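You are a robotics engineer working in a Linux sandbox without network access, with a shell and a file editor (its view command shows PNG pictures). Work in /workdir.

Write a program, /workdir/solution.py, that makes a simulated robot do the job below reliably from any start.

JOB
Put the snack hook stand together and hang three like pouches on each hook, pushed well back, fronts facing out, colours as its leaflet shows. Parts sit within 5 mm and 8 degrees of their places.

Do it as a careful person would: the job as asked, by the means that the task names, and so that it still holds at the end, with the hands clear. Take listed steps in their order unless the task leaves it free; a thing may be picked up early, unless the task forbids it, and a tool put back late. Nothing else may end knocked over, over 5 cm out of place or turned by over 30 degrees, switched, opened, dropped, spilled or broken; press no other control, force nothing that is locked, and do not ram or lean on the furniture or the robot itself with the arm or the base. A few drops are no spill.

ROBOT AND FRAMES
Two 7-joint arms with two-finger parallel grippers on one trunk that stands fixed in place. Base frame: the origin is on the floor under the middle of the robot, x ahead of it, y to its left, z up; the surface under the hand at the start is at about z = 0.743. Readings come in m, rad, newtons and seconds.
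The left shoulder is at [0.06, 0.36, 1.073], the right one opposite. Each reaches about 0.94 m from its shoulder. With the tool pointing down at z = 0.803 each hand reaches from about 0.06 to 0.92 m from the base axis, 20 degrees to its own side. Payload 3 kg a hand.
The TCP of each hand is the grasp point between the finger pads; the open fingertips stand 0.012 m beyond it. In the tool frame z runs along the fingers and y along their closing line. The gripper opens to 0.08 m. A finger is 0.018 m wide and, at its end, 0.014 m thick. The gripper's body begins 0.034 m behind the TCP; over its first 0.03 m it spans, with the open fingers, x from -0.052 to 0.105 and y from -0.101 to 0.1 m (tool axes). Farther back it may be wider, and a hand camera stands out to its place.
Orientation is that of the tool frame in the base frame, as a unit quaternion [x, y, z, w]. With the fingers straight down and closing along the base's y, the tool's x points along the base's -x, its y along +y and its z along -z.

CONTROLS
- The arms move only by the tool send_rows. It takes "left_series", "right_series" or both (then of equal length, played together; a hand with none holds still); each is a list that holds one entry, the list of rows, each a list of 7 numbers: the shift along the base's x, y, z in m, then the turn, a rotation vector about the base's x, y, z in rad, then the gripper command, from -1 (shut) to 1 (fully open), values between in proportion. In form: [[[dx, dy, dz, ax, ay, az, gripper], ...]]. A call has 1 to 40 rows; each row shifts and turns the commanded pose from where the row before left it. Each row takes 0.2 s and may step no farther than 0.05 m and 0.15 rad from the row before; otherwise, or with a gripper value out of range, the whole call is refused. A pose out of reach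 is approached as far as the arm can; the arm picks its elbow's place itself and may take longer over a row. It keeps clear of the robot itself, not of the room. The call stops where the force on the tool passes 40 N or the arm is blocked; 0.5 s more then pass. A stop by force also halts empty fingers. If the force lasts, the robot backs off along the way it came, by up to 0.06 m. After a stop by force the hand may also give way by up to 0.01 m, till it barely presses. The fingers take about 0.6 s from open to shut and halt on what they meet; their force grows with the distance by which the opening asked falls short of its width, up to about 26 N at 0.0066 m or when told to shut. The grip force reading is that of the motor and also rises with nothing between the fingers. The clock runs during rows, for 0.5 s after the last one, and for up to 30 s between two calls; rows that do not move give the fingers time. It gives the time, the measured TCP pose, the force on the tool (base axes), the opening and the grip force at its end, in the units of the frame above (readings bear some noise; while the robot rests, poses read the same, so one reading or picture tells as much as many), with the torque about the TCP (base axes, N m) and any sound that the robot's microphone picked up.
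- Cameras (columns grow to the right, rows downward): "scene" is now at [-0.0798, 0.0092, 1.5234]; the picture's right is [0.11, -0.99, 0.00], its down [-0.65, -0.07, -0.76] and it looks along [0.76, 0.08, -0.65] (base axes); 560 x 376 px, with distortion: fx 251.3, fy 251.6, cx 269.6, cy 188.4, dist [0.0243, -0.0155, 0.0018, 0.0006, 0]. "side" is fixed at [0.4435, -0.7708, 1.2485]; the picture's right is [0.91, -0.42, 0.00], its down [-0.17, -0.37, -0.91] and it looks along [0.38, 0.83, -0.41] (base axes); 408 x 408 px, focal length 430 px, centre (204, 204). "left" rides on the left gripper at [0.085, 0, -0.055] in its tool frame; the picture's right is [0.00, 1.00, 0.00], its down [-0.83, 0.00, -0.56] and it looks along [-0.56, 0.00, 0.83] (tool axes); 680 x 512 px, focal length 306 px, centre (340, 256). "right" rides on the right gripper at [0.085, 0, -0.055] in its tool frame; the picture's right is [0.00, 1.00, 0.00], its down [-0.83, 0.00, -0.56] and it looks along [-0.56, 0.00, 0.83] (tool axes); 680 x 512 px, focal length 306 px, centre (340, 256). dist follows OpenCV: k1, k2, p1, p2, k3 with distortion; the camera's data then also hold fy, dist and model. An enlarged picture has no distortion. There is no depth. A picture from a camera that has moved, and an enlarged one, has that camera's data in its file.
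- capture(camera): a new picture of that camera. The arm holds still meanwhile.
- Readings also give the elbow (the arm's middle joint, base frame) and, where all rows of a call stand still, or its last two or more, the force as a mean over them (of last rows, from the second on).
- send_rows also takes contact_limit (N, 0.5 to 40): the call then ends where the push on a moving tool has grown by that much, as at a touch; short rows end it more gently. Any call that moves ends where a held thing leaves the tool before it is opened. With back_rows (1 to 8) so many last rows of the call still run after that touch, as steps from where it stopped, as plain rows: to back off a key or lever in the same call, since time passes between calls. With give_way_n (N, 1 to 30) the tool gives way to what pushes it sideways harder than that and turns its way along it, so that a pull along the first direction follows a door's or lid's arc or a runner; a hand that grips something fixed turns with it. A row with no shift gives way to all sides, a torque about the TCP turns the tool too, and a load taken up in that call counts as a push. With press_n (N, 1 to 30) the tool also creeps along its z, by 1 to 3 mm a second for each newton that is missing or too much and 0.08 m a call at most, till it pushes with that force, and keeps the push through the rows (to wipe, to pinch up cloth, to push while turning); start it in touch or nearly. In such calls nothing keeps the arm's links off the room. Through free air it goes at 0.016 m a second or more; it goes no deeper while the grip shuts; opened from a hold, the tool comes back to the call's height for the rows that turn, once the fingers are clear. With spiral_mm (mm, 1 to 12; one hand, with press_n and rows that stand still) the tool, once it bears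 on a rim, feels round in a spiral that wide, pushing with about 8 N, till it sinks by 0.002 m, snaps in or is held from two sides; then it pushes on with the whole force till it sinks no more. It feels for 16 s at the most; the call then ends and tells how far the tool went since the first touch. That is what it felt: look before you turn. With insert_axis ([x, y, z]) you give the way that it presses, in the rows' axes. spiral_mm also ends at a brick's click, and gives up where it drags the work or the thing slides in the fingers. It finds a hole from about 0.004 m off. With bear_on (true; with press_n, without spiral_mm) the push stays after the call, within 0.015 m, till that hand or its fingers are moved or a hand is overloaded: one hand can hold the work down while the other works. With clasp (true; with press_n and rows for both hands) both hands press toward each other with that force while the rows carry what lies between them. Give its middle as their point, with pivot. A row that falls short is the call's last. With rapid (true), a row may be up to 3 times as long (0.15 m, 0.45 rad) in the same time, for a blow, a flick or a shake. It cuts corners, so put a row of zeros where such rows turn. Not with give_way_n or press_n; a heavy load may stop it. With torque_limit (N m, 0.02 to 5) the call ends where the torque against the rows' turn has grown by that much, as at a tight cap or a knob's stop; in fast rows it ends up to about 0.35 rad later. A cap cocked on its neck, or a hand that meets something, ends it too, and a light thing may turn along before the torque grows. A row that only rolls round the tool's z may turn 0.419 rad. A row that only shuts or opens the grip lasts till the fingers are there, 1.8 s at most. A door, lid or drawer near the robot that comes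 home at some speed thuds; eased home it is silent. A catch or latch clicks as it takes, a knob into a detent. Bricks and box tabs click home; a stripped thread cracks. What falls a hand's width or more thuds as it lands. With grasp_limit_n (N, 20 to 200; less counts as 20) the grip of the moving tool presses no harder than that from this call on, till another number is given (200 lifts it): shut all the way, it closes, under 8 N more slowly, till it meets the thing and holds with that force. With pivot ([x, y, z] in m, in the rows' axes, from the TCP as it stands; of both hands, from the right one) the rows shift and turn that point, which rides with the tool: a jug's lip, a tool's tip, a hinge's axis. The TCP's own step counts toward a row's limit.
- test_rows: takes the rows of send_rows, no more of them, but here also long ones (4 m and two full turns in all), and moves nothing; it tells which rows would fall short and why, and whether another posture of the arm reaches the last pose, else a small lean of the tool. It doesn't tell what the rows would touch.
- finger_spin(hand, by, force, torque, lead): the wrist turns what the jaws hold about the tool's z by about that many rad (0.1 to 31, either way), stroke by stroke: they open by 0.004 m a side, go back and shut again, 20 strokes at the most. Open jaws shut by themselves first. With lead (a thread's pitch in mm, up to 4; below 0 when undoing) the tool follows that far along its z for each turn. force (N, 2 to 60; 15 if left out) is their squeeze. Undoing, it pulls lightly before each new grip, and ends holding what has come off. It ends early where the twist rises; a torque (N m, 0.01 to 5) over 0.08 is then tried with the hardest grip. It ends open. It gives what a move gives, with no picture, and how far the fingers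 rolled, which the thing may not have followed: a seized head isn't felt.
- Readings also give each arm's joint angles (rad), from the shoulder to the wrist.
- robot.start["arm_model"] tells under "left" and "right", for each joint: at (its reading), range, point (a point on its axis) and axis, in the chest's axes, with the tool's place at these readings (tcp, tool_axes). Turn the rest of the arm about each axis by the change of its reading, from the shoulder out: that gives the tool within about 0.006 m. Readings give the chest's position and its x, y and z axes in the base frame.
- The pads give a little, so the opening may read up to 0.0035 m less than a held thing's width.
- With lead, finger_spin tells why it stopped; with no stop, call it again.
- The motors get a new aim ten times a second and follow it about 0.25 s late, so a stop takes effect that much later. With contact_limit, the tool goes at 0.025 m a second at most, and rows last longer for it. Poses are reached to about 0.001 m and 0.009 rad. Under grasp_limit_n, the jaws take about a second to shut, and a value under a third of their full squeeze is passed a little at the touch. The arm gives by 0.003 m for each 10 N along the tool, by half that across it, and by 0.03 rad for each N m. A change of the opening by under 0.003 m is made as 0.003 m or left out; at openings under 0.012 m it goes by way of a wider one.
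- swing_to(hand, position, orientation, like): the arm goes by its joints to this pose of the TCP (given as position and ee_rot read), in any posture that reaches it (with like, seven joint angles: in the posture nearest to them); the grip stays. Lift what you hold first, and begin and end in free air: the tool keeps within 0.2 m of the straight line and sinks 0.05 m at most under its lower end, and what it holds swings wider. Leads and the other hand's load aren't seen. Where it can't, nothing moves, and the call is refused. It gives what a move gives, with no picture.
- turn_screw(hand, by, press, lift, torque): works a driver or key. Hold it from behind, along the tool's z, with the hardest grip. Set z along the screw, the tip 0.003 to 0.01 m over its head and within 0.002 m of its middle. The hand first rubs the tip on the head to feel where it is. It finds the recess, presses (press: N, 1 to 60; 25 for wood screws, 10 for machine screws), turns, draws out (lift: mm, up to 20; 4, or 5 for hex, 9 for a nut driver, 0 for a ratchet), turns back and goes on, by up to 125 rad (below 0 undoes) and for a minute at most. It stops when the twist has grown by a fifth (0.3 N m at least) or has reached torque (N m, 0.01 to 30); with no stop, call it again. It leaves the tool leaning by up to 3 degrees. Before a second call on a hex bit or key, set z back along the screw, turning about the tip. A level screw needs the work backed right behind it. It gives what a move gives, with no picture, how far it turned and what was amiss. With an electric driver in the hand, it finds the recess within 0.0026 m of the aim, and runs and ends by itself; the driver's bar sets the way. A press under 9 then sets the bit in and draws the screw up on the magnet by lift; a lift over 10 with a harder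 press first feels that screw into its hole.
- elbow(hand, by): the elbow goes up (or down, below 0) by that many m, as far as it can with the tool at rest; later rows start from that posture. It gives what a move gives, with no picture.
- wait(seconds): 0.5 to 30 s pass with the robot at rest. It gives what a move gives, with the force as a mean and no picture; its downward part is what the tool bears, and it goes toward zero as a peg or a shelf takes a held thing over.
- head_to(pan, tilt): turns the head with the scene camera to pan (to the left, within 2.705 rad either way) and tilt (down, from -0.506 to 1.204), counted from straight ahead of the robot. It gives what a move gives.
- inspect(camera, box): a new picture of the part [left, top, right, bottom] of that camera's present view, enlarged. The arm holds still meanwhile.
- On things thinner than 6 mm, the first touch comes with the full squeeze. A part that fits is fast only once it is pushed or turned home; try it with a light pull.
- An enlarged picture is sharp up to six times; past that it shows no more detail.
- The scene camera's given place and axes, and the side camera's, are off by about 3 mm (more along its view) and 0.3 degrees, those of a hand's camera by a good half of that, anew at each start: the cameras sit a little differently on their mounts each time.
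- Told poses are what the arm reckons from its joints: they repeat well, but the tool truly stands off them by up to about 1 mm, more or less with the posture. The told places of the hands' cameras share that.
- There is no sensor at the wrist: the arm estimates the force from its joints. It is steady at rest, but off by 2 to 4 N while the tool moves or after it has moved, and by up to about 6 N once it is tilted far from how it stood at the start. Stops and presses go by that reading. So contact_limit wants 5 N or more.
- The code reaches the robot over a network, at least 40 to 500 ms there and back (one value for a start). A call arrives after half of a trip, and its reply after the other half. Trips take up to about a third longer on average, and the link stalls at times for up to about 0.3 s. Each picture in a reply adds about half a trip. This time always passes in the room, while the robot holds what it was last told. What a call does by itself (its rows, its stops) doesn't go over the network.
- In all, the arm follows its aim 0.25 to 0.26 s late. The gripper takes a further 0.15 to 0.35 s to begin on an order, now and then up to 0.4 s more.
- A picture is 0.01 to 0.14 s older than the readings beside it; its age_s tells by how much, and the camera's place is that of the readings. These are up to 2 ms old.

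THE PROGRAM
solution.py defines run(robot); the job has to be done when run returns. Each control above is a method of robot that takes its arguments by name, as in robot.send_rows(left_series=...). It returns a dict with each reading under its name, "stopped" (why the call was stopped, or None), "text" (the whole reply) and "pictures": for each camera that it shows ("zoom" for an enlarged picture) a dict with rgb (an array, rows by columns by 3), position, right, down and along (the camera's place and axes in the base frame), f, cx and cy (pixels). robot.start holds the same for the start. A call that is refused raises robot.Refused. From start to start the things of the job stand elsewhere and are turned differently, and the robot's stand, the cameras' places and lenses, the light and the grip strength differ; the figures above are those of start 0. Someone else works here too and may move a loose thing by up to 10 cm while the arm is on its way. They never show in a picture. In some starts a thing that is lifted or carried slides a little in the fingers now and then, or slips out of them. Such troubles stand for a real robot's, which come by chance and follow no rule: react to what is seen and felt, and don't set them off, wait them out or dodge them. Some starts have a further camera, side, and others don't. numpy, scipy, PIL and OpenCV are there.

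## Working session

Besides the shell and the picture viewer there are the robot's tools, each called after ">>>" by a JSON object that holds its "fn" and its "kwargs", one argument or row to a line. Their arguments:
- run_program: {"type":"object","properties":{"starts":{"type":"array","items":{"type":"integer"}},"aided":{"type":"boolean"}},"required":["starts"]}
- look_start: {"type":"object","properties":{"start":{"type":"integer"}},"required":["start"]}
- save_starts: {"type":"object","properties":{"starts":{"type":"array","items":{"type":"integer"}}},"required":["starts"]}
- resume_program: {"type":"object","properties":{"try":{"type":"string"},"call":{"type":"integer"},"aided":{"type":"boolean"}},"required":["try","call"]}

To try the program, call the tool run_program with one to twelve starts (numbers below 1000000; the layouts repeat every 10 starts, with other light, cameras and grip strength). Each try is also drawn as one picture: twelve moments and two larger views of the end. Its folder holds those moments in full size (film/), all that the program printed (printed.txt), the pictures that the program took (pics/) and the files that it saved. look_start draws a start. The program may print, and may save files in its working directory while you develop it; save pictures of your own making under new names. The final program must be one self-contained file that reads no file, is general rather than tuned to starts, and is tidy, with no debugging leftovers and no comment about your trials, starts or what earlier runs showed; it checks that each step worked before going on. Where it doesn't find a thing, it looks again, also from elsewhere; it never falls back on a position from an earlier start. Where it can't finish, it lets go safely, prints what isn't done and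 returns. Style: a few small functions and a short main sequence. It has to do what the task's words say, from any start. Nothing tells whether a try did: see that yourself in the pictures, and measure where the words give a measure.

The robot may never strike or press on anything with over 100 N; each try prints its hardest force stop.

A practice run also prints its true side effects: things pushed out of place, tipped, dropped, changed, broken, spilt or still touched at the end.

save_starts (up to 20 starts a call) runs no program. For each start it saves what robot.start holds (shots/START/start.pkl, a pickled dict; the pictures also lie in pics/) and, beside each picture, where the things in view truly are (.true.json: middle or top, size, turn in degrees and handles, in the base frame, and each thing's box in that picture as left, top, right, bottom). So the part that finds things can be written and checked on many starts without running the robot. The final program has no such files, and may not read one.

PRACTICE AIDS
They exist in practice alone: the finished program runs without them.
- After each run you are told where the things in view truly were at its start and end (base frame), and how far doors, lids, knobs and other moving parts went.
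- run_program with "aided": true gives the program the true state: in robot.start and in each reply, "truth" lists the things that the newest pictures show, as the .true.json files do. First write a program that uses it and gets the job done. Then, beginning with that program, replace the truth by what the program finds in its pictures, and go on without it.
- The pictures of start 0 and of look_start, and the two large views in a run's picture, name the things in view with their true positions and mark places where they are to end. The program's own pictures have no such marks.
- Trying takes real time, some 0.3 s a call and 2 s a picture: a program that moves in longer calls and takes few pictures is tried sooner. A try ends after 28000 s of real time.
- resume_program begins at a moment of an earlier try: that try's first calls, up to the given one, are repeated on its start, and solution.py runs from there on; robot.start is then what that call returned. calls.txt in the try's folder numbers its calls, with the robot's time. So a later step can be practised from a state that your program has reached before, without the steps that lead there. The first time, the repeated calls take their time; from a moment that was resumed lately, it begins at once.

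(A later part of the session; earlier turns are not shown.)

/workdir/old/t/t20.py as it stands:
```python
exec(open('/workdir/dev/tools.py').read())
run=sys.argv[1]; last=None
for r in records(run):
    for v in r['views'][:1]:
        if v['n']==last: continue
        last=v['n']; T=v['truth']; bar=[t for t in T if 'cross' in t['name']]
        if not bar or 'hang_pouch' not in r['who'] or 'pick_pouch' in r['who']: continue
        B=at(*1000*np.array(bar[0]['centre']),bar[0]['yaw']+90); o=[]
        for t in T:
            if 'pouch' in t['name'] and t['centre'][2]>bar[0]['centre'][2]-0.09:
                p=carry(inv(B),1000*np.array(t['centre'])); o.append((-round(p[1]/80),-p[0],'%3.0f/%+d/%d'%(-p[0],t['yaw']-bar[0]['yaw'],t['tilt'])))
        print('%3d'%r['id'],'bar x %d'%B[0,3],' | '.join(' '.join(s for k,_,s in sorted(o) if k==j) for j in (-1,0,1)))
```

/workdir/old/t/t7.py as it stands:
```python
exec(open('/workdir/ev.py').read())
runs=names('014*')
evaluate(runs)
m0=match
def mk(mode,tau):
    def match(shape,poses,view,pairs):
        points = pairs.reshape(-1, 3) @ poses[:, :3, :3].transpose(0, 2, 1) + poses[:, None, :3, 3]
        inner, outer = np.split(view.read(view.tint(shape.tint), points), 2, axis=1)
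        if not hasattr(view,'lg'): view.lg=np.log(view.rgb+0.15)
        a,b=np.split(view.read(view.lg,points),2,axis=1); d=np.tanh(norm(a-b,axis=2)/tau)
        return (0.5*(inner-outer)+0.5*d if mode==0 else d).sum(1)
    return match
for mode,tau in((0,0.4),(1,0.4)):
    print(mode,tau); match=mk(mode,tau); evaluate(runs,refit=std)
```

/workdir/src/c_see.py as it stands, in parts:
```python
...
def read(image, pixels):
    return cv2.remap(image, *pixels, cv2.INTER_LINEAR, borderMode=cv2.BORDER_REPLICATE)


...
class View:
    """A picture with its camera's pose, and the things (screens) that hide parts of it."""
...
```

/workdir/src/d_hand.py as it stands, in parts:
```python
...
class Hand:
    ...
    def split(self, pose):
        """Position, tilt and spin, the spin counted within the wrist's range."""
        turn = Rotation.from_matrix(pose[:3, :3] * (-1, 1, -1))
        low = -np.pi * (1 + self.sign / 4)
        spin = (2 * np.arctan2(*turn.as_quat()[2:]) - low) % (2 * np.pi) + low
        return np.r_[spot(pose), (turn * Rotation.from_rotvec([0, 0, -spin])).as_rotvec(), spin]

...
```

```bash
cd /workdir && cat src/f_job.py
```

```text
# ---------------------------------------------------------------- the job

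BAR_PLACE = at(50, 0, 184)
HOOK_SAG = at(-2, 0, -1, pitch=-5)
POUCH_DEPTHS = (17, 39, 61)
NUDGES = ((0, 0), (0, 0), (1.5, 0), (0, -2), (-1.5, 0), (0, 2))
VIEWPOINTS = ((0, 0), (-60, -120), (40, 100))
TRIES = 4


def hanging(hook, depth):
    """The pose of a pouch that hangs that far out on the hook."""
    return at(*carry(hook.pose, (-depth, 0, -4.6)), yaw_of(hook.pose))


def tip_watch(hook):
    return lookout(carry(hook.pose, (-105, 0, 5)), yaw_of(hook.pose) - 30, 330, 36)


class Job(Bench):
    def __init__(self, robot):
        super().__init__(robot)
        self.colours = None

    def stock(self, shape):
        return [thing for thing in self.things if thing.shape is shape]

    def overlook(self, hand, ahead=0, outward=0):
        self.travel(hand, lookout((770 + ahead, 50 + hand.sign * (280 + outward), self.table), 0, 500, 0))

    def survey(self, height_doubt=0):
        """Finds the base, and with it all that is mounted on it."""
        for viewpoint in VIEWPOINTS:
            for hand in self.hands:
                self.overlook(hand, *viewpoint)
            views = self.both()
            for guess in search(BASE, views, self.table, (-200, 350), step=12):
                pose = refit(BASE, guess, views, (6, 4, height_doubt, 0, 0, 1))
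                for thing in self.things:
                    if thing.mounted:
                        thing.pose = pose @ inv(self.base.pose) @ thing.pose
                self.base.pose = pose
                return
        raise Trouble("the base was not found")

    def get_bearings(self):
        """Calibrates the cameras, finds the base, feels its height and finds the table's edges."""
        for hand in (self.right, self.left):
            self.overlook(hand)
            hand.calibrate()
        self.survey(8)
        touches = [self.base.pose @ tiptoe(-40, 50, 8, lean) for lean in range(0, 26, 5)]
        touch = max(touches, key=lambda pose: min(hand.slack(pose), 10))
        hand.grip(10)
        self.travel(hand, at(z=25) @ touch)
        if not hand.feel(touch) or abs(spot(hand.pose - touch)[2]) > 6:
            raise Trouble("the base was not felt")
        self.table = spot(hand.pose)[2] - 8 - 12
        hand.rise(40)
        hand.grip(80)
        self.survey()
        guesses = [at(x, spot(self.base.pose)[1], self.table) for x in range(400, 601, 50)]
        self.top = Thing(TOP, ranked(TOP, guesses, self.both(), (20, 50, 0, 0, 0, 4))[0][0])

    def read_leaflet(self):
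        votes = Counter()
        for y in (-150, -350, 50):
            self.travel(self.right, lookout((1000, y, self.table + 90), 0, 480, 20))
            votes += leaflet_votes(self.right.look())
            for colours, count in votes.most_common(1):
                if count >= max(2, 0.7 * sum(votes.values())):
                    self.colours = colours
                    return
        raise Trouble("the leaflet could not be read")

    def find_parts(self, rack, shape=None, slots=()):
        """A thing that stands on the left, and the parts in its slots."""
        for viewpoint in VIEWPOINTS:
            self.overlook(self.left, *viewpoint)
            for pose in search(rack, [self.left.look()], self.table, (0, 750)):
                view = self.left.look(carry(pose, (0, 0, 40)), 110, [Thing(rack, pose)])
                fits = [fit(shape, pose @ slot, [view], (1.5, 2, 0, 0, 0, 1)) for slot in slots]
                if not slots or any(score > shape.proof + 0.1 for _, score in fits):
                    return [Thing(rack, pose), *(Thing(shape, pose @ slot) for slot in slots)]
        raise Trouble(f"the {rack.name} was not found")

    def find_pouches(self):
        """The carton and its pouches, row by row from the front left."""
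        for ahead, aside in VIEWPOINTS:
            self.travel(self.right, lookout((770 + ahead, -260 + aside, self.table + 100), 20, 380, 0))
            views = [self.right.look()]
            pouches = [Thing(shape, pose) for shape in POUCHES.values()
                       for pose in search(shape, views, self.table + 104, (-600, 0), 3)[:3]]
            if len(pouches) == 9:
                carton = Thing(CARTON, level(np.mean([thing.pose for thing in pouches], axis=0)))
                order = carton.pose[:3, :3] @ (6, -1, 0)
                return [carton, Thing(BANNER, carton.pose), *sorted(pouches, key=lambda thing: spot(thing.pose) @ order)]
        raise Trouble("not all pouches were found")

    def take_stock(self):
        self.things = [self.base, *self.find_pouches(), *self.find_parts(BAR),
                       *self.find_parts(HOLDER, UPRIGHT, [at(0, y, 12) for y in (-30, 30)]),
                       *self.find_parts(REST, HOOK, [at(0, y, 27, pitch=-2) for y in (50, 0, -50)])]

    def too_far(self, base):
        """By how much a base at that pose has to come nearer for the hands to work on it."""
        work = ((self.left, at(50, SOCKETS[0], 8), UPRIGHT), (self.left, BAR_PLACE, BAR),
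                (self.left, BAR_PLACE @ at(0, SEATS[2], 8), HOOK), (self.right, at(-32, SEATS[0], 182), POUCHES["red"]))
        return next(way for way in range(0, 600, 5) if all(
            hand.slack(at(-way) @ base @ place @ shape.usual[0].pose) > 10 for hand, place, shape in work))

    def clasp(self, hand, way):
        """The hand's pose against the side of the base that stays free all along that way, if any."""
        for tip, x, skew in product((0, 8, 16), (32, -58), (0, -6, -12, 8)):
            tool = (at(x, 165 * hand.sign, 2, skew * hand.sign, roll=tip * hand.sign)
                    @ hold(-47, 0, 12, spin=90 * hand.sign))
            poses = [at(z=3) @ pose @ tool for pose in way]
            if (all(map(hand.reaches, poses)) and self.clear(hand.bodies(poses, 80), 2, self.base)
                    and self.clear(hand.bodies(poses[:1], 80), 2)):
                return [way[0] @ tool]
        return []

    def slide_base(self):
        """Slides the base nearer and toward the middle between both hands, if there is room for that."""
        base = self.base.pose
        for most, share in product((200, 60, 30), (1, 0.7, 0.4, 0)):
            aside, turn = share * (80 - spot(base)[1]), -share * yaw_of(base)
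            nearer = min(most, self.too_far(at(y=aside) @ base @ at(yaw=turn)) + 10)
            way = [at(-part * nearer, part * aside) @ base @ at(yaw=part * turn) for part in np.linspace(0, 1, 7)]
            tools = [tool for hand in self.hands for tool in self.clasp(hand, way)]
            if len(tools) == 2 and self.clear([Thing(BASE, at(z=7) @ pose) for pose in way[1:]], 6, self.base):
                break
        else:
            return False
        for hand, tool in zip(self.hands, tools):
            self.travel(hand, at(z=60) @ tool)
        refit(BASE, base, self.both(), (2, 2, 0, 0, 0, 1))
        for hand, tool in zip(self.hands, tools):
            hand.feel(tool, 30)
            hand.rise(2)
        self.left.slide_with(self.right, spot(base), spot(way[-1] - base), turn)
        self.survey()
        return True

    def stroke(self):
        """A hand and its pose behind the base's rear edge, or failing that, in front of a socket."""
        base = self.base.pose
        for lean, hand in product(range(-5, 46), self.hands):
            push = tiptoe(89, 0, 0, lean, spin=180)
            if hand.slack(base @ push) > 5:
                return hand, push, 36 if lean > 0 else 80, True
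        hand = self.left if yaw_of(base) < 14 else self.right
        for lean in range(11):
            push = hold(27, 135 * hand.sign, 34, lean=lean, spin=-90)
            if hand.slack(base @ push) > 6:
                return hand, push, 45, False
        raise Trouble("the base is out of reach")

    def rake_base(self):
        """Draws the base a little nearer with one hand."""
        base, (hand, push, length, on_table) = self.base, self.stroke()
        self.travel(hand, at(z=70) @ base.pose @ push, 0)
        base.pose = refit(BASE, base.pose, [hand.look()], (4, 4, 0, 0, 0, 2))
        hand.feel(at(z=2 if on_table else 6) @ base.pose @ push)
        length = min(length, self.too_far(base.pose) + 15)
        turn = (spot(base.pose)[1] - 60) / 10 - yaw_of(base.pose)
        goal = base.pose @ at(-length, yaw=np.clip(turn, -length / 12, length / 12) * on_table)
        hand.move(at(z=1) @ goal @ inv(base.pose) @ hand.pose, 6)
        hand.move(goal @ at(6, 0, 40) @ push, 12)
        hand.rise(50)
        guess = goal @ at(5) if on_table else base.pose @ at(-12, yaw=8 * hand.sign)
        base.pose = refit(BASE, guess, [hand.look()], (8, 5, 0, 0, 0, 4))

    def draw_base_near(self):
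        for moves in range(16):
            if not self.too_far(self.base.pose):
                return self.survey() if moves else None
            if not self.slide_base():
                self.rake_base()
        raise Trouble("the base would not come near")

    def account_for(self, thing, *hints):
        if not thing.sure and not any(hand.load for hand in self.hands):
            self.track_down(thing, hints)

    def seat(self, thing, place, support, gap, focus, radius, doubt):
        """Lowers the held part from that gap into its place on the support."""
        hand, focus = self.left, carry(place, focus)

        def look(guess, doubt):
            views = self.both(focus, radius, [Thing(thing.shape, guess)])
            if not any([register(view, support.shape, support.pose, spot(guess)) for view in views]):
                raise Trouble(f"the {support.shape.name} is not where it was")
            for view in views:
                view.screens[-1] = support
            return refit(thing.shape, guess, views, doubt)

        hand.move(at(z=gap) @ place @ hand.grasp, 20)
        for nudge in NUDGES:
            hand.grasp = inv(look(thing.pose, doubt)) @ hand.pose
            hand.trim(place @ at(*nudge, gap - 5) @ hand.grasp)
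            hand.move(place @ at(*nudge, -6) @ hand.grasp, 3, contact_limit=7)
            if spot(thing.pose - place)[2] < 7:
                hand.release(14, 50)
                thing.pose, thing.sure = look(place, (2, 2, 2, 1, 3, 1)), True
                return
            hand.move(at(z=gap) @ place @ hand.grasp, 10)
        raise Trouble(f"the {thing.shape.name} would not go home")

    def mount(self, thing, place, watch, support, gap, *seating):
        def seated():
            middle = at(*thing.shape.pivot)
            return thing.sure and any(near(pose @ middle, place @ middle, 9, 8) for pose in thing.twins())

        self.account_for(thing, place)
        if not seated():
            self.fetch(thing, place @ at(-50, 0, gap), watch)
            self.seat(thing, place, support, gap, *seating)
        if not seated():
            thing.sure = False
            raise Trouble(f"the {thing.shape.name} does not sit right")
        thing.pose, thing.mounted = place, True

    def mount_upright(self, index):
        place = self.base.pose @ at(50, SOCKETS[index], 8)
        watch = lookout(carry(place, (0, 0, 40)), 55, 420, 16)
        self.mount(self.stock(UPRIGHT)[index], place, watch,
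                   Thing(BASE_EDGES, self.base.pose), 55, (0, 0, 50), 80, (3, 2, 3, 0.3, 1.5, 0))

    def bring_bar_near(self):
        bar, = self.stock(BAR)
        if bar.sure:
            self.examine(bar)
        self.account_for(bar)
        self.make_ready(bar)

    def mount_bar(self):
        place = self.base.pose @ BAR_PLACE
        watch = lookout(spot(place), 50, 420, 35)
        self.mount(*self.stock(BAR), place, watch,
                   Thing(POSTS, self.base.pose), 36, (0, -40, 30), 150, (2, 3, 3, 1.5, 0, 0.5))

    def mount_hook(self, index):
        (bar,), hook = self.stock(BAR), self.stock(HOOK)[index]
        place = bar.pose @ at(0, SEATS[index], 8)
        watch = lookout(carry(place, (0, 0, 12)), yaw_of(place) + 30, 340, 33)
        self.mount(hook, place, watch, bar, 38, (-30, 0, 25), 75, (1.5, 3, 3, 2, 1, 0))
        hook.pose = place @ HOOK_SAG

    def thread(self, pouch, hook):
        """Brings the held pouch round to the hook's tip and slips its hole over it."""
        hand, base, rod = self.right, self.base.pose, hook.pose

        def onto(*point):
            return at(*carry(rod, point), yaw_of(base)) @ hand.grasp

        def look():
            return self.both(carry(rod, (-110, -10, 0)), 55, [Thing(pouch.shape, pouch.pose)])

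        hand.move(onto(-145, -18, 10), 30)
        try:
            views = look()
            rod = refit(TIP, rod, views, (3, 0, 0, 0, 2, 1.5))
            views[0].screens.pop()
            held = refit(HEADERS[pouch.shape.tint], pouch.pose, views[:1], (0, 7, 7, 8, 0, 0))
            hand.grasp = inv(level(held)) @ hand.pose
            hand.trim(onto(-120, 0, 7.5))
            for point in ((-105, 0, 5.5), (-93, 0, 2.5), (-80, 0, 1.5)):
                if hand.move(onto(*point), 4, contact_limit=8):
                    raise Trouble("the pouch caught on the hook")
            refit(TIP, rod, look(), (2, 0, 0, 0, 1, 1))
        except Trouble:
            hand.move(onto(-145, 0, 6) if hand.load else at(z=30) @ hand.pose, 8)
            raise
        hand.move(onto(-80, 0, -2), 3)
        hand.release(8, 30)

    def push_back(self, pouch, hook, depth):
        """Pushes the pouch along the hook, with a finger on either side of the rod."""
        hand, place = self.left, hanging(hook, depth)

        def along(x, z):
            return at(*carry(hook.pose, (x, 0, z)), yaw_of(place)) @ hold(lean=20)

        self.travel(self.right, lookout(spot(place), yaw_of(place) + 55, 450, 15))
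        hand.grip(24)
        self.travel(hand, along(-135, 12), 0)
        hand.trim(along(-120, 8))
        pouch.sure = False
        hand.move(along(-depth - 13.6, 8), 5, contact_limit=8)
        hand.move(along(-depth - 65, 35), 15)
        self.travel(hand, tip_watch(hook), 0)
        views = self.both(carry(place, pouch.shape.pivot), 85, self.known())
        pouch.pose = refit(pouch.shape, place, views, (2.5, 2, 1.5, 2, 2, 3))
        if not near(pouch.pose, place, 11, 20):
            raise Trouble("the pouch did not slide back")
        pouch.sure = pouch.mounted = True

    def hang_pouch(self, pouch):
        hook = self.stock(HOOK)[self.colours.index(pouch.shape.tint)]
        row = sum(other.mounted for other in self.stock(pouch.shape))
        on_hook = [hanging(hook, depth) for depth in range(POUCH_DEPTHS[row], 105, 12)]
        self.account_for(pouch, *on_hook)
        if not (pouch.sure and any(near(pouch.pose, pose, 12, 45) for pose in on_hook)):
            self.fetch(pouch, self.base.pose @ at(-95, -215, 215), tip_watch(hook))
            self.thread(pouch, hook)
        self.push_back(pouch, hook, POUCH_DEPTHS[row])

    def last_look(self):
        base = self.base.pose
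        self.travel(self.left, lookout(carry(base, (0, 0, 150)), yaw_of(base), 330, 25))
        view = self.left.look(carry(base, (0, 0, 150)), 120)
        for hook, colour in zip(self.stock(HOOK), self.colours):
            refit(POUCHES[colour], hanging(hook, POUCH_DEPTHS[-1]), [view], (3, 2, 2, 2, 2, 3))

    def free_fingers(self):
        """Opens the fingers that have shut on nothing or on the wrong thing, and draws them up."""
        for hand in self.hands:
            if hand.last_grip and not hand.load:
                hand.release(10, 35)

    def regroup(self):
        self.free_fingers()
        if self.things:
            self.survey()

    def let_go(self):
        """Sets what a hand still holds on a free spot."""
        self.free_fingers()
        for hand, attitude in product(self.hands, ANYHOW):
            for place in self.places(hand.load, attitude) if hand.load else ():
                tool = place @ hand.grasp
                if hand.load and tilt_of(tool) > 115 and self.suits(hand, at(z=5) @ tool, hand.last_grip):
                    self.put_down(hand, place)

    def clear_hands(self):
        self.let_go()
        for hand in self.hands:
            self.stand_aside(hand)

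    def building_steps(self):
        yield "finding the base", self.get_bearings
        yield "reading the leaflet", self.read_leaflet
        yield "finding the parts", self.take_stock
        yield "drawing the base within reach", self.draw_base_near
        yield "the right upright", partial(self.mount_upright, 0)
        yield "bringing the cross bar within reach", self.bring_bar_near
        yield "the left upright", partial(self.mount_upright, 1)
        yield "the cross bar", self.mount_bar
        for index, name in ((2, "right"), (1, "middle"), (0, "left")):
            yield f"the {name} hook", partial(self.mount_hook, index)

    def left_over(self):
        return [thing for thing in self.things if isinstance(thing.shape, Part) and not thing.mounted]

    def attempt(self, name, step):
        for self.setbacks in range(TRIES):
            try:
                if self.setbacks:
                    self.regroup()
                step()
                return True
            except (Trouble, self.left.robot.Refused) as trouble:
                print(f"Trouble with {name}: {trouble}")
        return False


def run(robot):
    job = Job(robot)
    done = all(job.attempt(name, step) for name, step in job.building_steps())
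    for _ in range(3 if done else 0):
        for pouch in job.left_over():
            if not job.attempt("a " + pouch.shape.name, partial(job.hang_pouch, pouch)):
                job.attempt("letting go", job.let_go)
    done = done and not job.left_over() and job.attempt("the last look", job.last_look)
    job.attempt("clearing the hands", job.clear_hands)
    missing = ", ".join(thing.shape.name for thing in job.left_over()) or "the stand"
    print("Done." if done else "Not done: " + missing)
```

```bash
cd /workdir && cat t28.py; echo ------; cat t7.py; echo ------; cat t20.py; echo -----; cat dev/tools.py; echo ----; cat build.py; ls
```

```text
exec(open('t22.py').read())
t0=View.tint
def tint(self,name):
    if name=='black' and name not in self.tints:
        hue, strength, light = cv2.split(cv2.cvtColor(self.rgb + 0.02, cv2.COLOR_RGB2HSV))
        self.tints[name]=np.float32(eval(sys.argv[1]))
    return t0(self,name)
View.tint=tint
for r,sh,V,p,s in go('upright'): print(*s.split()[:1],*s.split()[3:4],'r%d'%np.degrees(np.arcsin(abs(p[2,:2]).min())),end=' | ')
print()
------
# replay routine fits
exec(open('/workdir/dev/tools.py').read())
from collections import defaultdict
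cv2.setNumThreads(1)
S=defaultdict(list); tt=0;n=0
def err(sh,p,T):
    mid=at(z=100) if sh is UPRIGHT else at(-100) if sh is TIP else at()
    if not T: return np.full(6,np.nan)
    return min((six(inv(t[0]@mid)@p@mid) for t in T),key=lambda e:norm(e[:3]))
for run in sum((names(p) for p in sys.argv[2:]),[]):
    cnt=Counter()
    for r in records(run):
        if r['kind']!='fit' or sys.argv[1] not in r['shape'][1]: continue
        sh=shape_of(r); key=(sh.name,r['who'][-1] if r['who'][-1]!='look' else r['who'][-2],tuple(r['doubt']))
        cnt[key]+=1
        if cnt[key]>3: continue
        V=views_of(r); t0=time.time(); p,s=fit(sh,r['guess'],V,r['doubt']); tt+=time.time()-t0; n+=1
        S[key].append((r['score'],s,err(sh,r['pose'],r['truths']),err(sh,p,r['truths']),run[-2:]+':%d'%r['id']))
print('time per fit',tt/n)
for k,L in S.items():
    print(k,len(L),'old',np.sort([l[0] for l in L])[[0,1,2,len(L)//2]],'new',np.sort([l[1] for l in L])[[0,1,2,len(L)//2]],min(L,key=lambda l:l[1])[4])
    for i in (2,3): E=np.array([l[i] for l in L]); print('    med',np.nanmedian(E,0),'p90',np.nanpercentile(abs(E-np.nanmedian(E,0)),90,axis=0))
------
exec(open('/workdir/dev/tools.py').read())
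def pack(r):
    for v,w in zip(r['views'],views_of(r)): v['meta']=dict(v['meta'],rgb=np.round(w.rgb*v['white']).astype(np.uint8))
    return r
if not os.path.exists('seat.pkl'):
    out=[]
    for run in names('0[23]*'):
        if run<'029': continue
        R=records(run); seen=Counter()
        for i,r in enumerate(R):
            if r['kind']=='fit' and r['shape'][0]=='upright' and r['who'][-2]=='seat' and r['doubt'][0]==3 and r['truths']:
                k=round(r['guess'][1,3]/100); seen[k]+=1
                if seen[k]<2: out.append((run[-2:],pack(R[i-2]),pack(R[i-1]),r))
    pickle.dump(out,open('seat.pkl','wb'))
D={}
for tag,a,b,r in pickle.load(open('seat.pkl','rb')):
    B=(a['truths'] or b['truths'])[0][0]; U=min(r['truths'],key=lambda t:norm(spot(t[0]-r['pose'])))
    def e(p): return carry(inv(a['guess']),carry(p,(0,0,100)))-carry(inv(B),U[2])
    lean='32' if a['views'][0]['meta']['along'][0]>-.1 else 'low'
    D.setdefault((lean,'old'),[]).append(e(r['pose']))
    for var in ('both','far','none'):
        V=[View(v['meta'],v['shift'],v['white'],[Thing(Shape(*s),q) for s,q in v['screens']]) for v in a['views']+b['views']]
        for v in V[{'both':0,'far':1,'none':2}[var]:]:
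            v.screens.append(Thing(Shape('u',None,UPRIGHT.boxes+(0,0,0,2,1,2)),r['guess'])); register(v,BASE,a['guess'],spot(r['guess'])); v.screens.pop()
        for v in V: v.screens.append(Thing(BASE,a['guess']))
        p,s=fit(UPRIGHT,r['guess'],V,r['doubt']); D.setdefault((lean,var),[]).append(e(p))
for k,v in sorted(D.items()): v=np.array(v); print(k,len(v),'mean',v.mean(0),'sd',v.std(0),'max',abs(v).max(0))
-----
import os; os.environ["OMP_NUM_THREADS"]=os.environ["OPENBLAS_NUM_THREADS"]="1"
import sys,json,pickle,glob,time,cv2; cv2.setNumThreads(1)
exec(''.join(open(f).read() for f in sorted(glob.glob('/workdir/src/*.py'))))
np.set_printoptions(precision=2,suppress=True,linewidth=170)
def loadpic(f):
    p=json.load(open(f+'.json')); p['rgb']=cv2.imread(f+'.png')[:,:,::-1].copy(); return p
def toolpose(d,h):
    T=np.eye(4); T[:3,:3]=Rotation.from_quat(d[h+'_ee_rot']).as_matrix(); T[:3,3]=1000*np.array(d[h+'_position']); return T
def six(T): return np.r_[spot(T),Rotation.from_matrix(T[:3,:3]).as_euler('ZYX',degrees=True)]
def draw(view,items,scale=1,crop=None):
    im=np.clip(view.rgb*160,0,255).astype(np.uint8)[:,:,::-1].copy()
    im=cv2.resize(im,None,fx=scale,fy=scale,interpolation=cv2.INTER_CUBIC); U=[]
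    for shape,pose,col in items:
        p=shape.outline(0.01,1500,carry(inv(pose),view.eye))[0]; P=carry(pose,p); P=P[view.shows(P)]
        u=view.pixels(P)*scale; U.append(u)
        for x,y in u.astype(int): im[y,x]=col
    if crop:
        U=np.vstack(U)
        if len(U):
            c=(U.min(0)+U.max(0))/2; r=max((U.max(0)-U.min(0))/crop)*1.15/2*np.array(crop)
            a=np.maximum(c-r,0).astype(int); b=(c+r).astype(int); im=im[a[1]:b[1]+1,a[0]:b[0]+1]
        k=min(crop[0]/im.shape[1],crop[1]/im.shape[0]); im=cv2.resize(im,None,fx=k,fy=k,interpolation=cv2.INTER_AREA)
        o=np.zeros((crop[1],crop[0],3),np.uint8); o[:im.shape[0],:im.shape[1]]=im[:crop[1],:crop[0]]; im=o
    return im
def sheet(ims,cols,out='/workdir/v/a.png'):
    ims=list(ims); ims+=[ims[0]*0]*(-len(ims)%cols)
    cv2.imwrite(out,np.vstack([np.hstack(ims[i:i+cols]) for i in range(0,len(ims),cols)]))
def records(run):
    run=glob.glob(f'/workdir/runs/{run}')[0]; f=open(glob.glob(run+'/**/fits.pkl',recursive=True)[0],'rb'); out=[]
    while True:
        try: r=pickle.load(f); r['run']=run; r['id']=len(out)+1; out.append(r)
        except EOFError: return out
_IDX={};_NS={}
_key=lambda m:(*np.round(m['position'],4),round(m['f'],1),round(m['cx'],1),m.get('age_s'))
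def mkview(run,v):
    if run not in _IDX:
        _IDX[run]={}; _NS[run]={}
        for g in sorted(glob.glob(run+'/pics/*.json'),key=lambda g:int(g.split('/')[-1].split('_')[0])):
            if 'true' not in g: _IDX[run].setdefault(_key(json.load(open(g))),[]).append(g[:-5]+'.png')
        for r in records(run.split('/')[-1]):
            for w in r['views']: _NS[run].setdefault(_key(w['meta']),set()).add(w['n'])
    k=_key(v['meta']); f=_IDX[run][k][sorted(_NS[run][k]).index(v['n'])]
    p=dict(v['meta']); p['rgb']=cv2.imread(f)[:,:,::-1].copy()
    w=View(p,v['shift'],v['white'],[Thing(Shape(*s),q) for s,q in v['screens']]); w.truth=v['truth']; return w
def views_of(r): return [mkview(r['run'],v) for v in r['views']]
def shape_of(r):
    n=r['shape'][0]
    for s in [x for x in globals().values() if isinstance(x,Shape)]+list((POUCHES if r['shape'][2][0][5]>30 else HEADERS).values()):
        if s.name==n: return s
    return Shape(*r['shape'])

def states(run):
    f=open(glob.glob(f'/workdir/runs/{run}/states.pkl')[0],'rb'); out=[]
    while True:
        try: out.append(pickle.load(f))
        except EOFError: return out
class FakeRobot:
    start={s+k:v for s in('left','right') for k,v in(('_position',[.52,.5 if s=='left' else -.5,1.1]),('_ee_rot',[0,1,0,0]),('_grip_width',.08),('_joint angles',[0]*7))}
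    Refused=KeyError
    def test_rows(s,**k): return {'text':''}
SHAPES=[BASE, CARTON, HOLDER, REST, BAR, UPRIGHT, HOOK, *POUCHES.values(), BANNER]
def job_of(st):
    j=Job(FakeRobot()); j.table,j.colours,j.base.pose=st['table'],st['colours'],st['base']; j.top=Thing(TOP,st.get('top',at(530,70,j.table)))
    for i,d in st['things']:
        t=j.base if i==0 else Thing(SHAPES[i],at()); vars(t).update(d); j.things.append(t)
    for h,d in zip(j.hands,st['hands']): vars(h).update(d); h.load=None if d['load'] is None else j.things[d['load']]
    return j
def names(pat): return sorted(p.split('/')[-1] for p in glob.glob('/workdir/runs/'+pat))
----
# build.py final | dev [drop=pouch:1,hook:.5] [salt=n] [until=name|count] [resume=run:call] [extra=file]
import sys,glob,pickle,base64,ast
src=''.join(open(f).read() for f in sorted(glob.glob('/workdir/src/*.py')))
if sys.argv[1]!='final':
    src+=open('/workdir/dev/hook.py').read(); o=dict(a.split('=') for a in sys.argv[2:])
    if 'drop' in o: src+="CFG['drop'] = %r\n"%{k:float(v) for k,v in (x.split(':') for x in o['drop'].split(','))}
    for k in ('salt','cap','fails'):
        if k in o: src+="CFG[%r] = %s\n"%(k,o[k])
    if 'until' in o: src+="CFG['until'] = %r\n"%(int(o['until']) if o['until'].isdigit() else o['until'])
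    if 'resume' in o:
        run,n=o['resume'].split(':'); f=open(glob.glob(f'/workdir/runs/{run}/states.pkl')[0],'rb')
        while (st:=pickle.load(f))['n']!=int(n): pass
        print('resume',st['step'],st['tag']); src+="CFG['resume'] = pickle.loads(base64.b64decode(%r))\n"%base64.b64encode(pickle.dumps(st))
    if 'extra' in o: src+=open(o['extra']).read()
ast.parse(src); open('/workdir/solution.py','w').write(src); print(src.count('\n'),'lines')
basefits.pkl
build.py
dev
e1.py
e2.py
e3.py
e4.py
e5.py
e6.py
ed.py
ev.py
exam.pkl
fl.sh
jstat.py
mont.py
o1.txt
o2.txt
old
pics
pr.sh
rep.sh
rep2.sh
runs
scores.py
seat.pkl
set.pkl
shots
show.py
solution.py
src
start0
t1.py
t10.py
t11.py
t12.py
t13.py
t14.py
t15.py
t16.py
t17.py
t18.py
t19.py
t2.py
t20.py
t21.py
t22.py
t23.py
t24.py
t25.py
t26.py
t27.py
t28.py
t29.py
t3.py
t4.py
t5.py
t6.py
t7.py
t8.py
t9.py
track.pkl
v
```

```bash
cd /workdir && cat dev/hook.py; cat rep.sh rep2.sh ed.py; cat t22.py; cat t8.py; cat t16.py
```

```text
# ================= development wrapper (not part of the final program)
import pickle, traceback, sys, time, base64, zlib
np.set_printoptions(precision=1, suppress=True, linewidth=200)
CFG = dict(drop={}, salt=0, resume=None, until=None, cap=2600)
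class _Cap(Exception): pass
_S = dict(n=0, t=0, pic=0, job=None, plan={})
def _six(T): return np.r_[spot(T), Rotation.from_matrix(T[:3, :3]).as_euler('ZYX', degrees=True)]
_ROWS = {'upright': 30, 'bar': 26, 'hook': 24, 'pouch': 30}
class _Robot:
    def __init__(s, r): s.r = r; s.start = r.start; s.Refused = r.Refused
    def raw(s, name, kw):
        if _S['t'] - _S.setdefault('t0', s.start.get('t', 0)) > CFG['cap']: raise _Cap()
        r = getattr(s.r, name)(**kw); _S['n'] += 1; _S['t'] = r.get('t', _S['t']); return r
    def inject(s, h, kw):
        hand = getattr(_S['job'], h); rows = kw[h + '_series'][0]
        if not hand.load or not np.abs(np.array(rows)[:, :3]).sum(): return
        kind = hand.load.shape.name.split()[-1]; key = id(hand.load), _S.get('step')
        if key not in _S['plan']: _S['plan'][key] = int(_S['rng'].integers(4, _ROWS[kind])) if _S['rng'].random() < CFG['drop'].get(kind, 0) else 10 ** 6
        k = _S['plan'][key]; _S['plan'][key] -= len(rows)
        if k >= len(rows): return
        _S['plan'][key] = 10 ** 6; g = min(hand.last_grip.width + 12, 80) / 40 - 1
        new = rows[:k] + [[*r[:6], g] for r in rows[k:k + 6]]
        s.raw('send_rows', {**kw, h + '_series': [new[:40]]})
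        s.raw('send_rows', {h + '_series': [[[0] * 6 + [g]] * 4]})
        r = s.raw('wait', dict(seconds=0.5)); r['stopped'] = 'INJECTED: the held thing left the tool'; return r
    def __getattr__(s, name):
        def call(**kw):
            h = 'left' if 'left_series' in kw else 'right'
            r = (name == 'send_rows' and s.inject(h, kw)) or s.raw(name, kw)
            for p in (r.get('pictures') or {}).values():
                p['truth'] = r.get('truth') or []; p['n'] = _S['n']
            if name == 'test_rows' and 'short' in r['text']: print('  #%d test %s' % (_S['n'], r['text'][:260]))
            if name == 'send_rows':
                rows = kw[h + '_series'][0]
                who = [f.name for f in traceback.extract_stack()[:-2] if f.name not in ('main', 'run', '<module>', '_run', 'move', 'follow')][-3:]
                print('  #%d %.0fs %s %s n%d p%s F%s w%.1f J%s' % (_S['n'], _S['t'], h[0].upper(), '/'.join(who), len(rows), 1000 * np.array(r[h + '_position']), np.array(r[h + '_force']), 1000 * r[h + '_grip_width'], np.array(r[h + '_joint angles'])),
                      ('STOP ' + ('touch' if 'changed by as much' in r['stopped'] else '!!' + r['stopped'])) if r['stopped'] else '', '!!REACH ' + r['text'].split('as far as the arm can:')[1].split('\n')[0][:150] if 'out of reach' in r['text'] else '')
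            if name == 'swing_to': print('  #%d untwist' % _S['n'], kw['hand'])
            return r
        return call
_vi = View.__init__
def _vinit(self, picture, shift=0.0, white=1.0, screens=()):
    _vi(self, picture, shift, white, screens)
    self.truth, self.n, self.white = picture.get('truth', []), picture.get('n', 0), white
    self.meta = {k: v for k, v in picture.items() if k not in ('rgb', 'truth')}; self.shift = shift
View.__init__ = _vinit
_NAMES = {'base': 'base', 'upright': 'upright', 'cross': 'cross', 'hook': 'display', 'green': 'pea snack', 'red': 'haw', 'yellow': 'peanut', "hook's": 'display'}
_MID = {'base': (0, 0, 19), 'upright': (0, 0, 100), 'cross': (0, 0, 16), 'display': (-50, 0, 8)}
def _key(shape): return _NAMES.get(shape.name.split()[0]) if shape.name != 'hook rest' else None
def _truths(shape, views):
    out = {}; key = _key(shape)
    for v in views:
        for t in v.truth:
            if key and key in t['name']:
                c = 1000 * np.array(t['centre']); y = t['yaw'] + 90
                if key == 'upright': y = (y + 45) % 90 - 45
                if key == 'cross': y = (y + 90) % 180 - 90
                T = at(*c, y, pitch=-t['tilt'] * (key == 'display' and t['tilt'] < 15)) @ at(*-np.array(_MID.get(key, (0, 0, -43))))
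                out[tuple(np.round(c / 8))] = (T, t['tilt'], c)
    return list(out.values())
def _err(shape, pose, views):
    T = _truths(shape, views)
    if not T: return ''
    m = carry(pose, _MID.get(_key(shape), (0, 0, -43))); t, tilt, c = min(T, key=lambda t: norm(t[2] - m))
    if tilt > 15 or tilt_of(pose) > 15: return 'errc%s tilt %d/%d yaw %d/%d' % (m - c, tilt_of(pose), tilt, yaw_of(pose), yaw_of(t)) + ' !!OFF' * bool(norm(m - c) > 5 or (abs(tilt - tilt_of(pose)) > 10 and shape is not UPRIGHT))
    mid = at(z=100) if shape.name == 'upright' else at(-100) if 'tip' in shape.name else np.eye(4)
    e = _six(inv(t @ mid) @ pose @ mid)
    if shape.name in ('upright', 'cross bar'): e[3] = (e[3] + 45) % 90 - 45
    return 'err%s tilt %d' % (e, tilt) + ' !!OFF' * bool(norm(e[:3]) > 4.5 or abs(e[3:]).max() > 5)
def _dump(kind, shape, views, **kw):
    _S['pic'] += 1
    pk = lambda s: (s.name, s.tint, s.boxes, s.hole)
    pickle.dump(dict(kind=kind, shape=pk(shape), who=[f.name for f in traceback.extract_stack()[:-2] if f.name != 'refit'][-3:], truths=_truths(shape, views), table=_S['job'].table,
                     views=[dict(meta=v.meta, shift=v.eye - 1000 * np.array(v.meta['position']), white=v.white, n=v.n, truth=v.truth, screens=[(pk(s.shape), s.pose) for s in v.screens]) for v in views], **kw), _S['log'])
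    _S['log'].flush()
_fit, _ranked = fit, ranked
def fit(shape, guess, views, doubt, wary=False):
    pose, score = _fit(shape, guess, views, doubt, wary)
    if _S.get('in'): return pose, score
    _dump('fit', shape, views, guess=guess, doubt=doubt, pose=pose, score=score)
    print('FIT %d %s %s %.2f' % (_S['pic'], [f.name for f in traceback.extract_stack()[:-1] if f.name not in ('refit', 'look')][-1], shape.name, score), 'at', _six(pose), 'd', _six(inv(guess) @ pose), _err(shape, pose, views))
    return pose, score
def ranked(shape, guesses, views, doubt):
    _S['in'] = 1; t0 = time.time(); guesses = list(guesses)
    try: found = _ranked(shape, guesses, views, doubt)
    finally: _S['in'] = 0
    _dump('ranked', shape, views, guesses=guesses, doubt=doubt, found=found)
    print('RANK %d' % _S['pic'], traceback.extract_stack()[-2].name, shape.name, '%.0fs' % (time.time() - t0), ' '.join('%.2f' % s for _, s in found[:5]), *(('at', _six(found[0][0]), _err(shape, found[0][0], views)) if found else ()))
    return found
_plan = Bench.plan_shift
def _plan_shift(self, thing):
    t0 = time.time(); _save('plan', thing); hand, pose, grip, place = r = _plan(self, thing)
    print('Plan #%d %.0fs %s %s w%.0f from %s tilt %d tool %d -> %s yaw %d tilt %d tool %d' % (_S['n'], time.time() - t0, thing.shape.name, hand.side, grip.width, thing.middle().round() - (0, 0, round(self.table)), tilt_of(pose), 180 - tilt_of(pose @ grip.pose), carry(place, thing.shape.pivot)[:2].round(), yaw_of(place), tilt_of(place), 180 - tilt_of(place @ grip.pose)))
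    return r
Bench.plan_shift = _plan_shift
_SHAPES = [BASE, CARTON, HOLDER, REST, BAR, UPRIGHT, HOOK, *POUCHES.values(), BANNER]
def _save(tag, thing=None):
    j = _S['job']; ix = lambda t: j.things.index(t) if t else None
    st = dict(n=_S['n'], tag=tag, thing=ix(thing), step=_S.get('step'), table=j.table, top=j.top and j.top.pose, colours=j.colours, base=j.base.pose,
              things=[(_SHAPES.index(t.shape), {k: v for k, v in vars(t).items() if k != 'shape'}) for t in j.things],
              hands=[dict(opening=h.opening, offset=h.offset, white=h.white, grasp=h.grasp, last_grip=h.last_grip and tuple(h.last_grip), lens_pose=h.lens_pose, lens=h.lens and h.lens.meta, load=ix(h.load), pose=h.pose, width=h.width) for h in j.hands])
    pickle.dump(st, _S['states']); _S['states'].flush()
def _load(j, st):
    j.table, j.colours, j.base.pose = st['table'], st['colours'], st['base']; j.top = Thing(TOP, st.get('top', at(530, 70, j.table)))
    for i, d in st['things']:
        t = j.base if i == 0 else Thing(_SHAPES[i], at()); vars(t).update(d); j.things.append(t)
    for h, d in zip(j.hands, st['hands']):
        vars(h).update(d); h.load = None if d['load'] is None else j.things[d['load']]
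        h.last_grip = d['last_grip'] and Grip(*d['last_grip'])
        h.lens = d['lens'] and View({**d['lens'], 'rgb': np.zeros((512, 680, 3))})
    _S['n'] = st['n']
_regroup = Job.regroup
def _rg(self): _save('regroup'); print('Regroup #%d' % _S['n']); _regroup(self)
Job.regroup = _rg
def _step(job, name, step):
    st = CFG['resume']
    if st:
        if st['step'] != name: return True
        CFG['resume'] = None
        if st['tag'] == 'regroup': job.regroup()
    _S['step'] = name; _save('step'); print('== %s #%d %.0fs' % (name, _S['n'], _S['t']))
    if job.attempt(name, step): return True
    print('Failed', name); _S['fails'] = _S.get('fails', 0) + 1
    if _S['fails'] >= CFG.get('fails', 1): raise _Cap()
    job.attempt('let go', job.let_go)
def _run(robot, job):
    done = True
    for name, step in job.building_steps():
        if not done and not ('hook' in name and job.stock(BAR)[0].mounted): break
        done = _step(job, name, step) and done
        if CFG['until'] == name: done = False; break
    for k in range(2 if done else 0):
        for p in job.left_over():
            _step(job, 'pouch %d %s %d' % (job.things.index(p) - 2, p.shape.tint, k), partial(job.hang_pouch, p))
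            if CFG['until'] == job.things.index(p) - 2: return
    done = done and not job.left_over() and _step(job, 'last look', job.last_look)
    job.attempt('clear', job.clear_hands)
    print('Done.' if done else 'Not done:', len(job.left_over()))
def run(robot):
    _S['log'] = open('fits.pkl', 'wb'); _S['states'] = open('states.pkl', 'wb')
    _S['rng'] = np.random.default_rng([CFG['salt'], zlib.crc32(robot.start['pictures']['scene']['rgb'].tobytes()) if 'scene' in (robot.start.get('pictures') or {}) else 0])
    if 'mix' in CFG['drop']: CFG['drop'] = [dict(pouch=.7), dict(hook=1, pouch=.5), dict(upright=1, bar=1, hook=1, pouch=.3)][int(_S['rng'].integers(3))]; print(CFG['drop'])
    robot = _Robot(robot); job = _S['job'] = Job(robot)
    if CFG['resume']: _load(job, CFG['resume'])
    try: _run(robot, job)
    except _Cap: print('Not done: time cap')
    except Exception: print('!!CRASH', traceback.format_exc())
    for i in range(42): print(' ' * 80)
#!/bin/bash
for r in runs/$1; do echo "== $r $(grep -c REACH $r/printed.txt) reach $(grep -c stand_aside $r/printed.txt) aside $(grep -c untwist $r/printed.txt) untwist"; grep -E '!!|^Trouble|^Not|^Done|^Plan|^Failed|^Traceback|Error' $r/printed.txt | grep -vE "REACH|survey base|RANK.* search |register base 0.[012]" | sed -E '/^(FIT|RANK)/s/ at \[[^]]*\]( d \[[^]]*\])?//; s/  */ /g; s/\[ /[/g; s/\(the readings are.*//; s/; the commanded pose.*//; s/ F\[.*INJECTED.*/ INJ/' | grep -v "slipped out" | cut -c1-${2:-150}; done
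#!/bin/bash
grep -E '!!|^Trouble|^Not|^Done|^Plan|^Failed|^Traceback|Error|^==|RANK.*examine' runs/$1/printed.txt | grep -vE "REACH|survey base|RANK.* search |^FIT|^RANK.*track_down|^RANK.*sightings" | sed -E 's/  */ /g; s/\[ /[/g; s/\(the readings are.*//; s/; the commanded pose.*//; s/ F\[.*INJECTED.*/ INJ/; s/ F\[.*STOP !!stopped in row [0-9]* \([a-z]* hand\)//; s/(examine [a-z ]*) [0-9]*s ([0-9.]*) [-0-9. ]* at/\1 \2/; s/([0-9])\.[0-9]?([] ])/\1\2/g; s/Trouble with [^:]*:/T:/' | grep -v "slipped out" | uniq | cut -c1-${2:-140}
def sub(f,a,b,n=1):
    import glob
    p=glob.glob('/workdir/src/%s*.py'%f)[0] if len(f)==1 else '/workdir/'+f
    s=open(p).read(); assert s.count(a)>=1 and (n==0 or s.count(a)==n),(f,a[:60],s.count(a)); open(p,'w').write(s.replace(a,b))

def between(f,a,b,new):
    import glob
    p=glob.glob('/workdir/src/%s*.py'%f)[0] if len(f)==1 else '/workdir/'+f
    s=open(p).read(); i=s.index(a); j=s.index(b,i) if b else len(s); open(p,'w').write(s[:i]+new+s[j:])
# examine replay
exec(open('t8.py').read())
class B(Bench):
    def __init__(s,r,V): s.table=r['table']; s.V=V; s.things=[t for t in V[0].screens[1:]]
    def look_round(s,*a): return s.V
def go(kind):
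  for r,sh,V,T,mid in load('exam',kind):
    t=Thing(sh,r['guesses'][0]); b=B(r,V); S=[]; o=b.sightings
    def sg(*a): x=o(*a); S.append(x); return x
    b.sightings=sg; t0=time.time(); ok=b.examine(t); p=t.pose
    tt=min(T,key=lambda q:norm(q[2]-carry(p,mid))) if T else None
    yield r,sh,V,p,'%s %s %s %s true tilt %s'%(r['tag'],sh.name[:3],ok,' '.join('%.2f:%s'%(s,err(q,T,mid)) for q,s in (S[-1] or [])[:4]),tt and tt[1])
if sys.argv[0]=='t22.py':
    for k in sys.argv[1:]:
        for *_,s in go(k): print(s,flush=True)
exec(open('t5.py').read())
def err(p,T,mid):
    if not T: return '--'
    t=min(T,key=lambda t:norm(t[2]-carry(p,mid))); return '%d/%d'%(norm(t[2]-carry(p,mid)),abs(tilt_of(p)-t[1]))
def ground_of(r,V):
    A=sum(np.eye(3)-np.outer(v.axes[:,2],v.axes[:,2]) for v in V); b=sum((np.eye(3)-np.outer(v.axes[:,2],v.axes[:,2]))@v.eye for v in V)
    return np.r_[np.linalg.solve(A,b)[:2],r['table']]
if sys.argv[0]=='t8.py':
 for k in sys.argv[1:]:
  for r,sh,V,T,mid in load('track',k):
    t0=time.time(); G=fallen_poses(sh,V,ground_of(r,V),280); t1=time.time(); F=ranked(sh,G,V,loose(sh,4))
    print(r['tag'],sh.name[:3],len(V),'%d+%ds'%(t1-t0,time.time()-t1),'rank',next((i for i,g in enumerate(G) if int(err(g,T,mid).split('/')[0].replace('--','999'))<25),'X'),*['%.2f:%s'%(s,err(p,T,mid)) for p,s in F[:4]],flush=True)
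exec(open('t5.py').read())
def add(k,run,ids):
    out=pickle.load(open(k+'.pkl','rb')); R=records(run)
    for i in ids:
        r=R[i-1]; V=views_of(r)
        for v,w in zip(r['views'],V): v['meta']=dict(v['meta'],rgb=np.round(w.rgb*v['white']).astype(np.uint8))
        r['tag']='%s:%d'%(run.split('start')[1],i); out=[o for o in out if o['tag']!=r['tag']]+[r]; print(r['tag'],end=' ')
    pickle.dump(out,open(k+'.pkl','wb'))
for run in names(sys.argv[1]):
    R=records(run); seen=set(); ids=dict(track=[],exam=[])
    for r in R:
        if r['kind']=='ranked' and r['who'][-1]=='sightings' and sys.argv[2] in r['shape'][0] and r['views'][0]['n'] not in seen:
            seen.add(r['views'][0]['n']); ids['track' if r['who'][-2]=='track_down' else 'exam'].append(r['id'])
    for k in ids: print(k,end=' '); add(k,run,ids[k])
    print()
```

```bash
cd /workdir && cat > t30.py <<'EOF'
# routine black fits under a tint expression
import sys
expr=sys.argv.pop(1)
src=open('t7.py').read().replace("S=defaultdict(list)","""t0_=View.tint
def tint(self,name):
    if name=='black' and name not in self.tints:
        hue, strength, light = cv2.split(cv2.cvtColor(self.rgb + 0.02, cv2.COLOR_RGB2HSV))
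        self.tints[name]=np.float32(eval(expr))
    return t0_(self,name)
View.tint=tint
S=defaultdict(list)""").replace("for i in (2,3)","for i in (3,)")
exec(src)
EOF
E1='ramp(light,.85,.45)*ramp(strength*light,.16,.08)'
E2='np.maximum(ramp(light,.8,.45)*ramp(strength*light,.14,.07),ramp(light,.45,.25)*ramp(strength*light,.25,.15))'
(time python t30.py "$E1" black '029*' '03[23]*') > o1.txt 2>&1 &
(time python t30.py "$E2" black '029*' '03[23]*') > o2.txt 2>&1; wait; cat o1.txt o2.txt
```

```text
<string>:29: RuntimeWarning: All-NaN slice encountered
numpy/lib/_nanfunctions_impl.py:1617: RuntimeWarning: All-NaN slice encountered
  return fnb._ureduce(a,
time per fit 0.05075297191225249
('finger pad', 'calibrate', (2.5, 2, 2.5, 0, 0, 0)) 24 old [0.39 0.62 0.75 0.79] new [0.7  0.7  0.71 0.77] 70:1
    med [nan nan nan nan nan nan] p90 [nan nan nan nan nan nan]
('upright', 'find_parts', (1.5, 2, 0, 0, 0, 1)) 26 old [0.01 0.02 0.03 0.85] new [0.02 0.02 0.02 0.79] 67:13
    med [ 0.43  0.91  0.55 -0.38  0.    0.  ] p90 [26.46 82.69  1.15  6.34  0.    0.  ]
('upright', 'pick', (2.5, 2.5, 0.5, 0, 0, 2)) 25 old [0.75 0.84 0.86 0.92] new [0.7  0.85 0.86 0.92] 67:27
    med [-2.38 -0.11 -0.16 -0.21  0.    0.  ] p90 [2.52 1.42 1.57 1.78 0.   0.  ]
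('upright', 'seat', (3, 2, 3, 0.3, 1.5, 0)) 22 old [0.83 0.84 0.85 0.92] new [0.84 0.85 0.86 0.93] 76:39
    med [ 0.53  0.03  0.26  0.   -0.05 -0.02] p90 [2.67 2.12 3.67 0.49 0.57 0.36]
('upright', 'seat', (2, 2, 2, 1, 3, 1)) 19 old [0.68 0.69 0.69 0.8 ] new [0.65 0.68 0.69 0.81] 41:40
    med [ 0.72 -0.07  0.68  0.07 -0.04 -0.08] p90 [2.81 2.11 3.25 1.   0.98 0.2 ]
('pair of uprights', 'register', (2, 2, 1, 0, 0, 0.3)) 29 old [-0.01 -0.   -0.    0.27] new [0.   0.   0.   0.26] 60:100
    med [nan nan nan nan nan nan] p90 [nan nan nan nan nan nan]

real	0m11.181s
user	0m10.492s
sys	0m0.429s
<string>:29: RuntimeWarning: All-NaN slice encountered
numpy/lib/_nanfunctions_impl.py:1617: RuntimeWarning: All-NaN slice encountered
  return fnb._ureduce(a,
time per fit 0.05405361899014177
('finger pad', 'calibrate', (2.5, 2, 2.5, 0, 0, 0)) 24 old [0.39 0.62 0.75 0.79] new [0.69 0.71 0.72 0.78] 65:1
    med [nan nan nan nan nan nan] p90 [nan nan nan nan nan nan]
('upright', 'find_parts', (1.5, 2, 0, 0, 0, 1)) 26 old [0.01 0.02 0.03 0.85] new [0.01 0.02 0.02 0.8 ] 73:14
    med [ 0.49  0.48  0.55 -0.11  0.    0.  ] p90 [26.9  82.73  1.15  6.33  0.    0.  ]
('upright', 'pick', (2.5, 2.5, 0.5, 0, 0, 2)) 25 old [0.75 0.84 0.86 0.92] new [0.71 0.83 0.84 0.88] 67:27
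    med [-2.97 -0.12 -0.16 -0.08  0.    0.  ] p90 [2.36 1.43 1.53 1.08 0.   0.  ]
('upright', 'seat', (3, 2, 3, 0.3, 1.5, 0)) 22 old [0.83 0.84 0.85 0.92] new [0.84 0.87 0.87 0.92] 76:39
    med [ 0.4   0.03  0.22  0.   -0.18 -0.01] p90 [2.76 2.12 3.73 0.49 0.76 0.37]
('upright', 'seat', (2, 2, 2, 1, 3, 1)) 19 old [0.68 0.69 0.69 0.8 ] new [0.66 0.67 0.7  0.83] 41:40
    med [ 0.79 -0.05  1.06 -0.02 -0.03 -0.05] p90 [2.92 2.1  3.05 1.13 0.93 0.2 ]
('pair of uprights', 'register', (2, 2, 1, 0, 0, 0.3)) 29 old [-0.01 -0.   -0.    0.27] new [0.   0.   0.   0.26] 60:100
    med [nan nan nan nan nan nan] p90 [nan nan nan nan nan nan]

real	0m11.688s
user	0m11.010s
sys	0m0.435s
```

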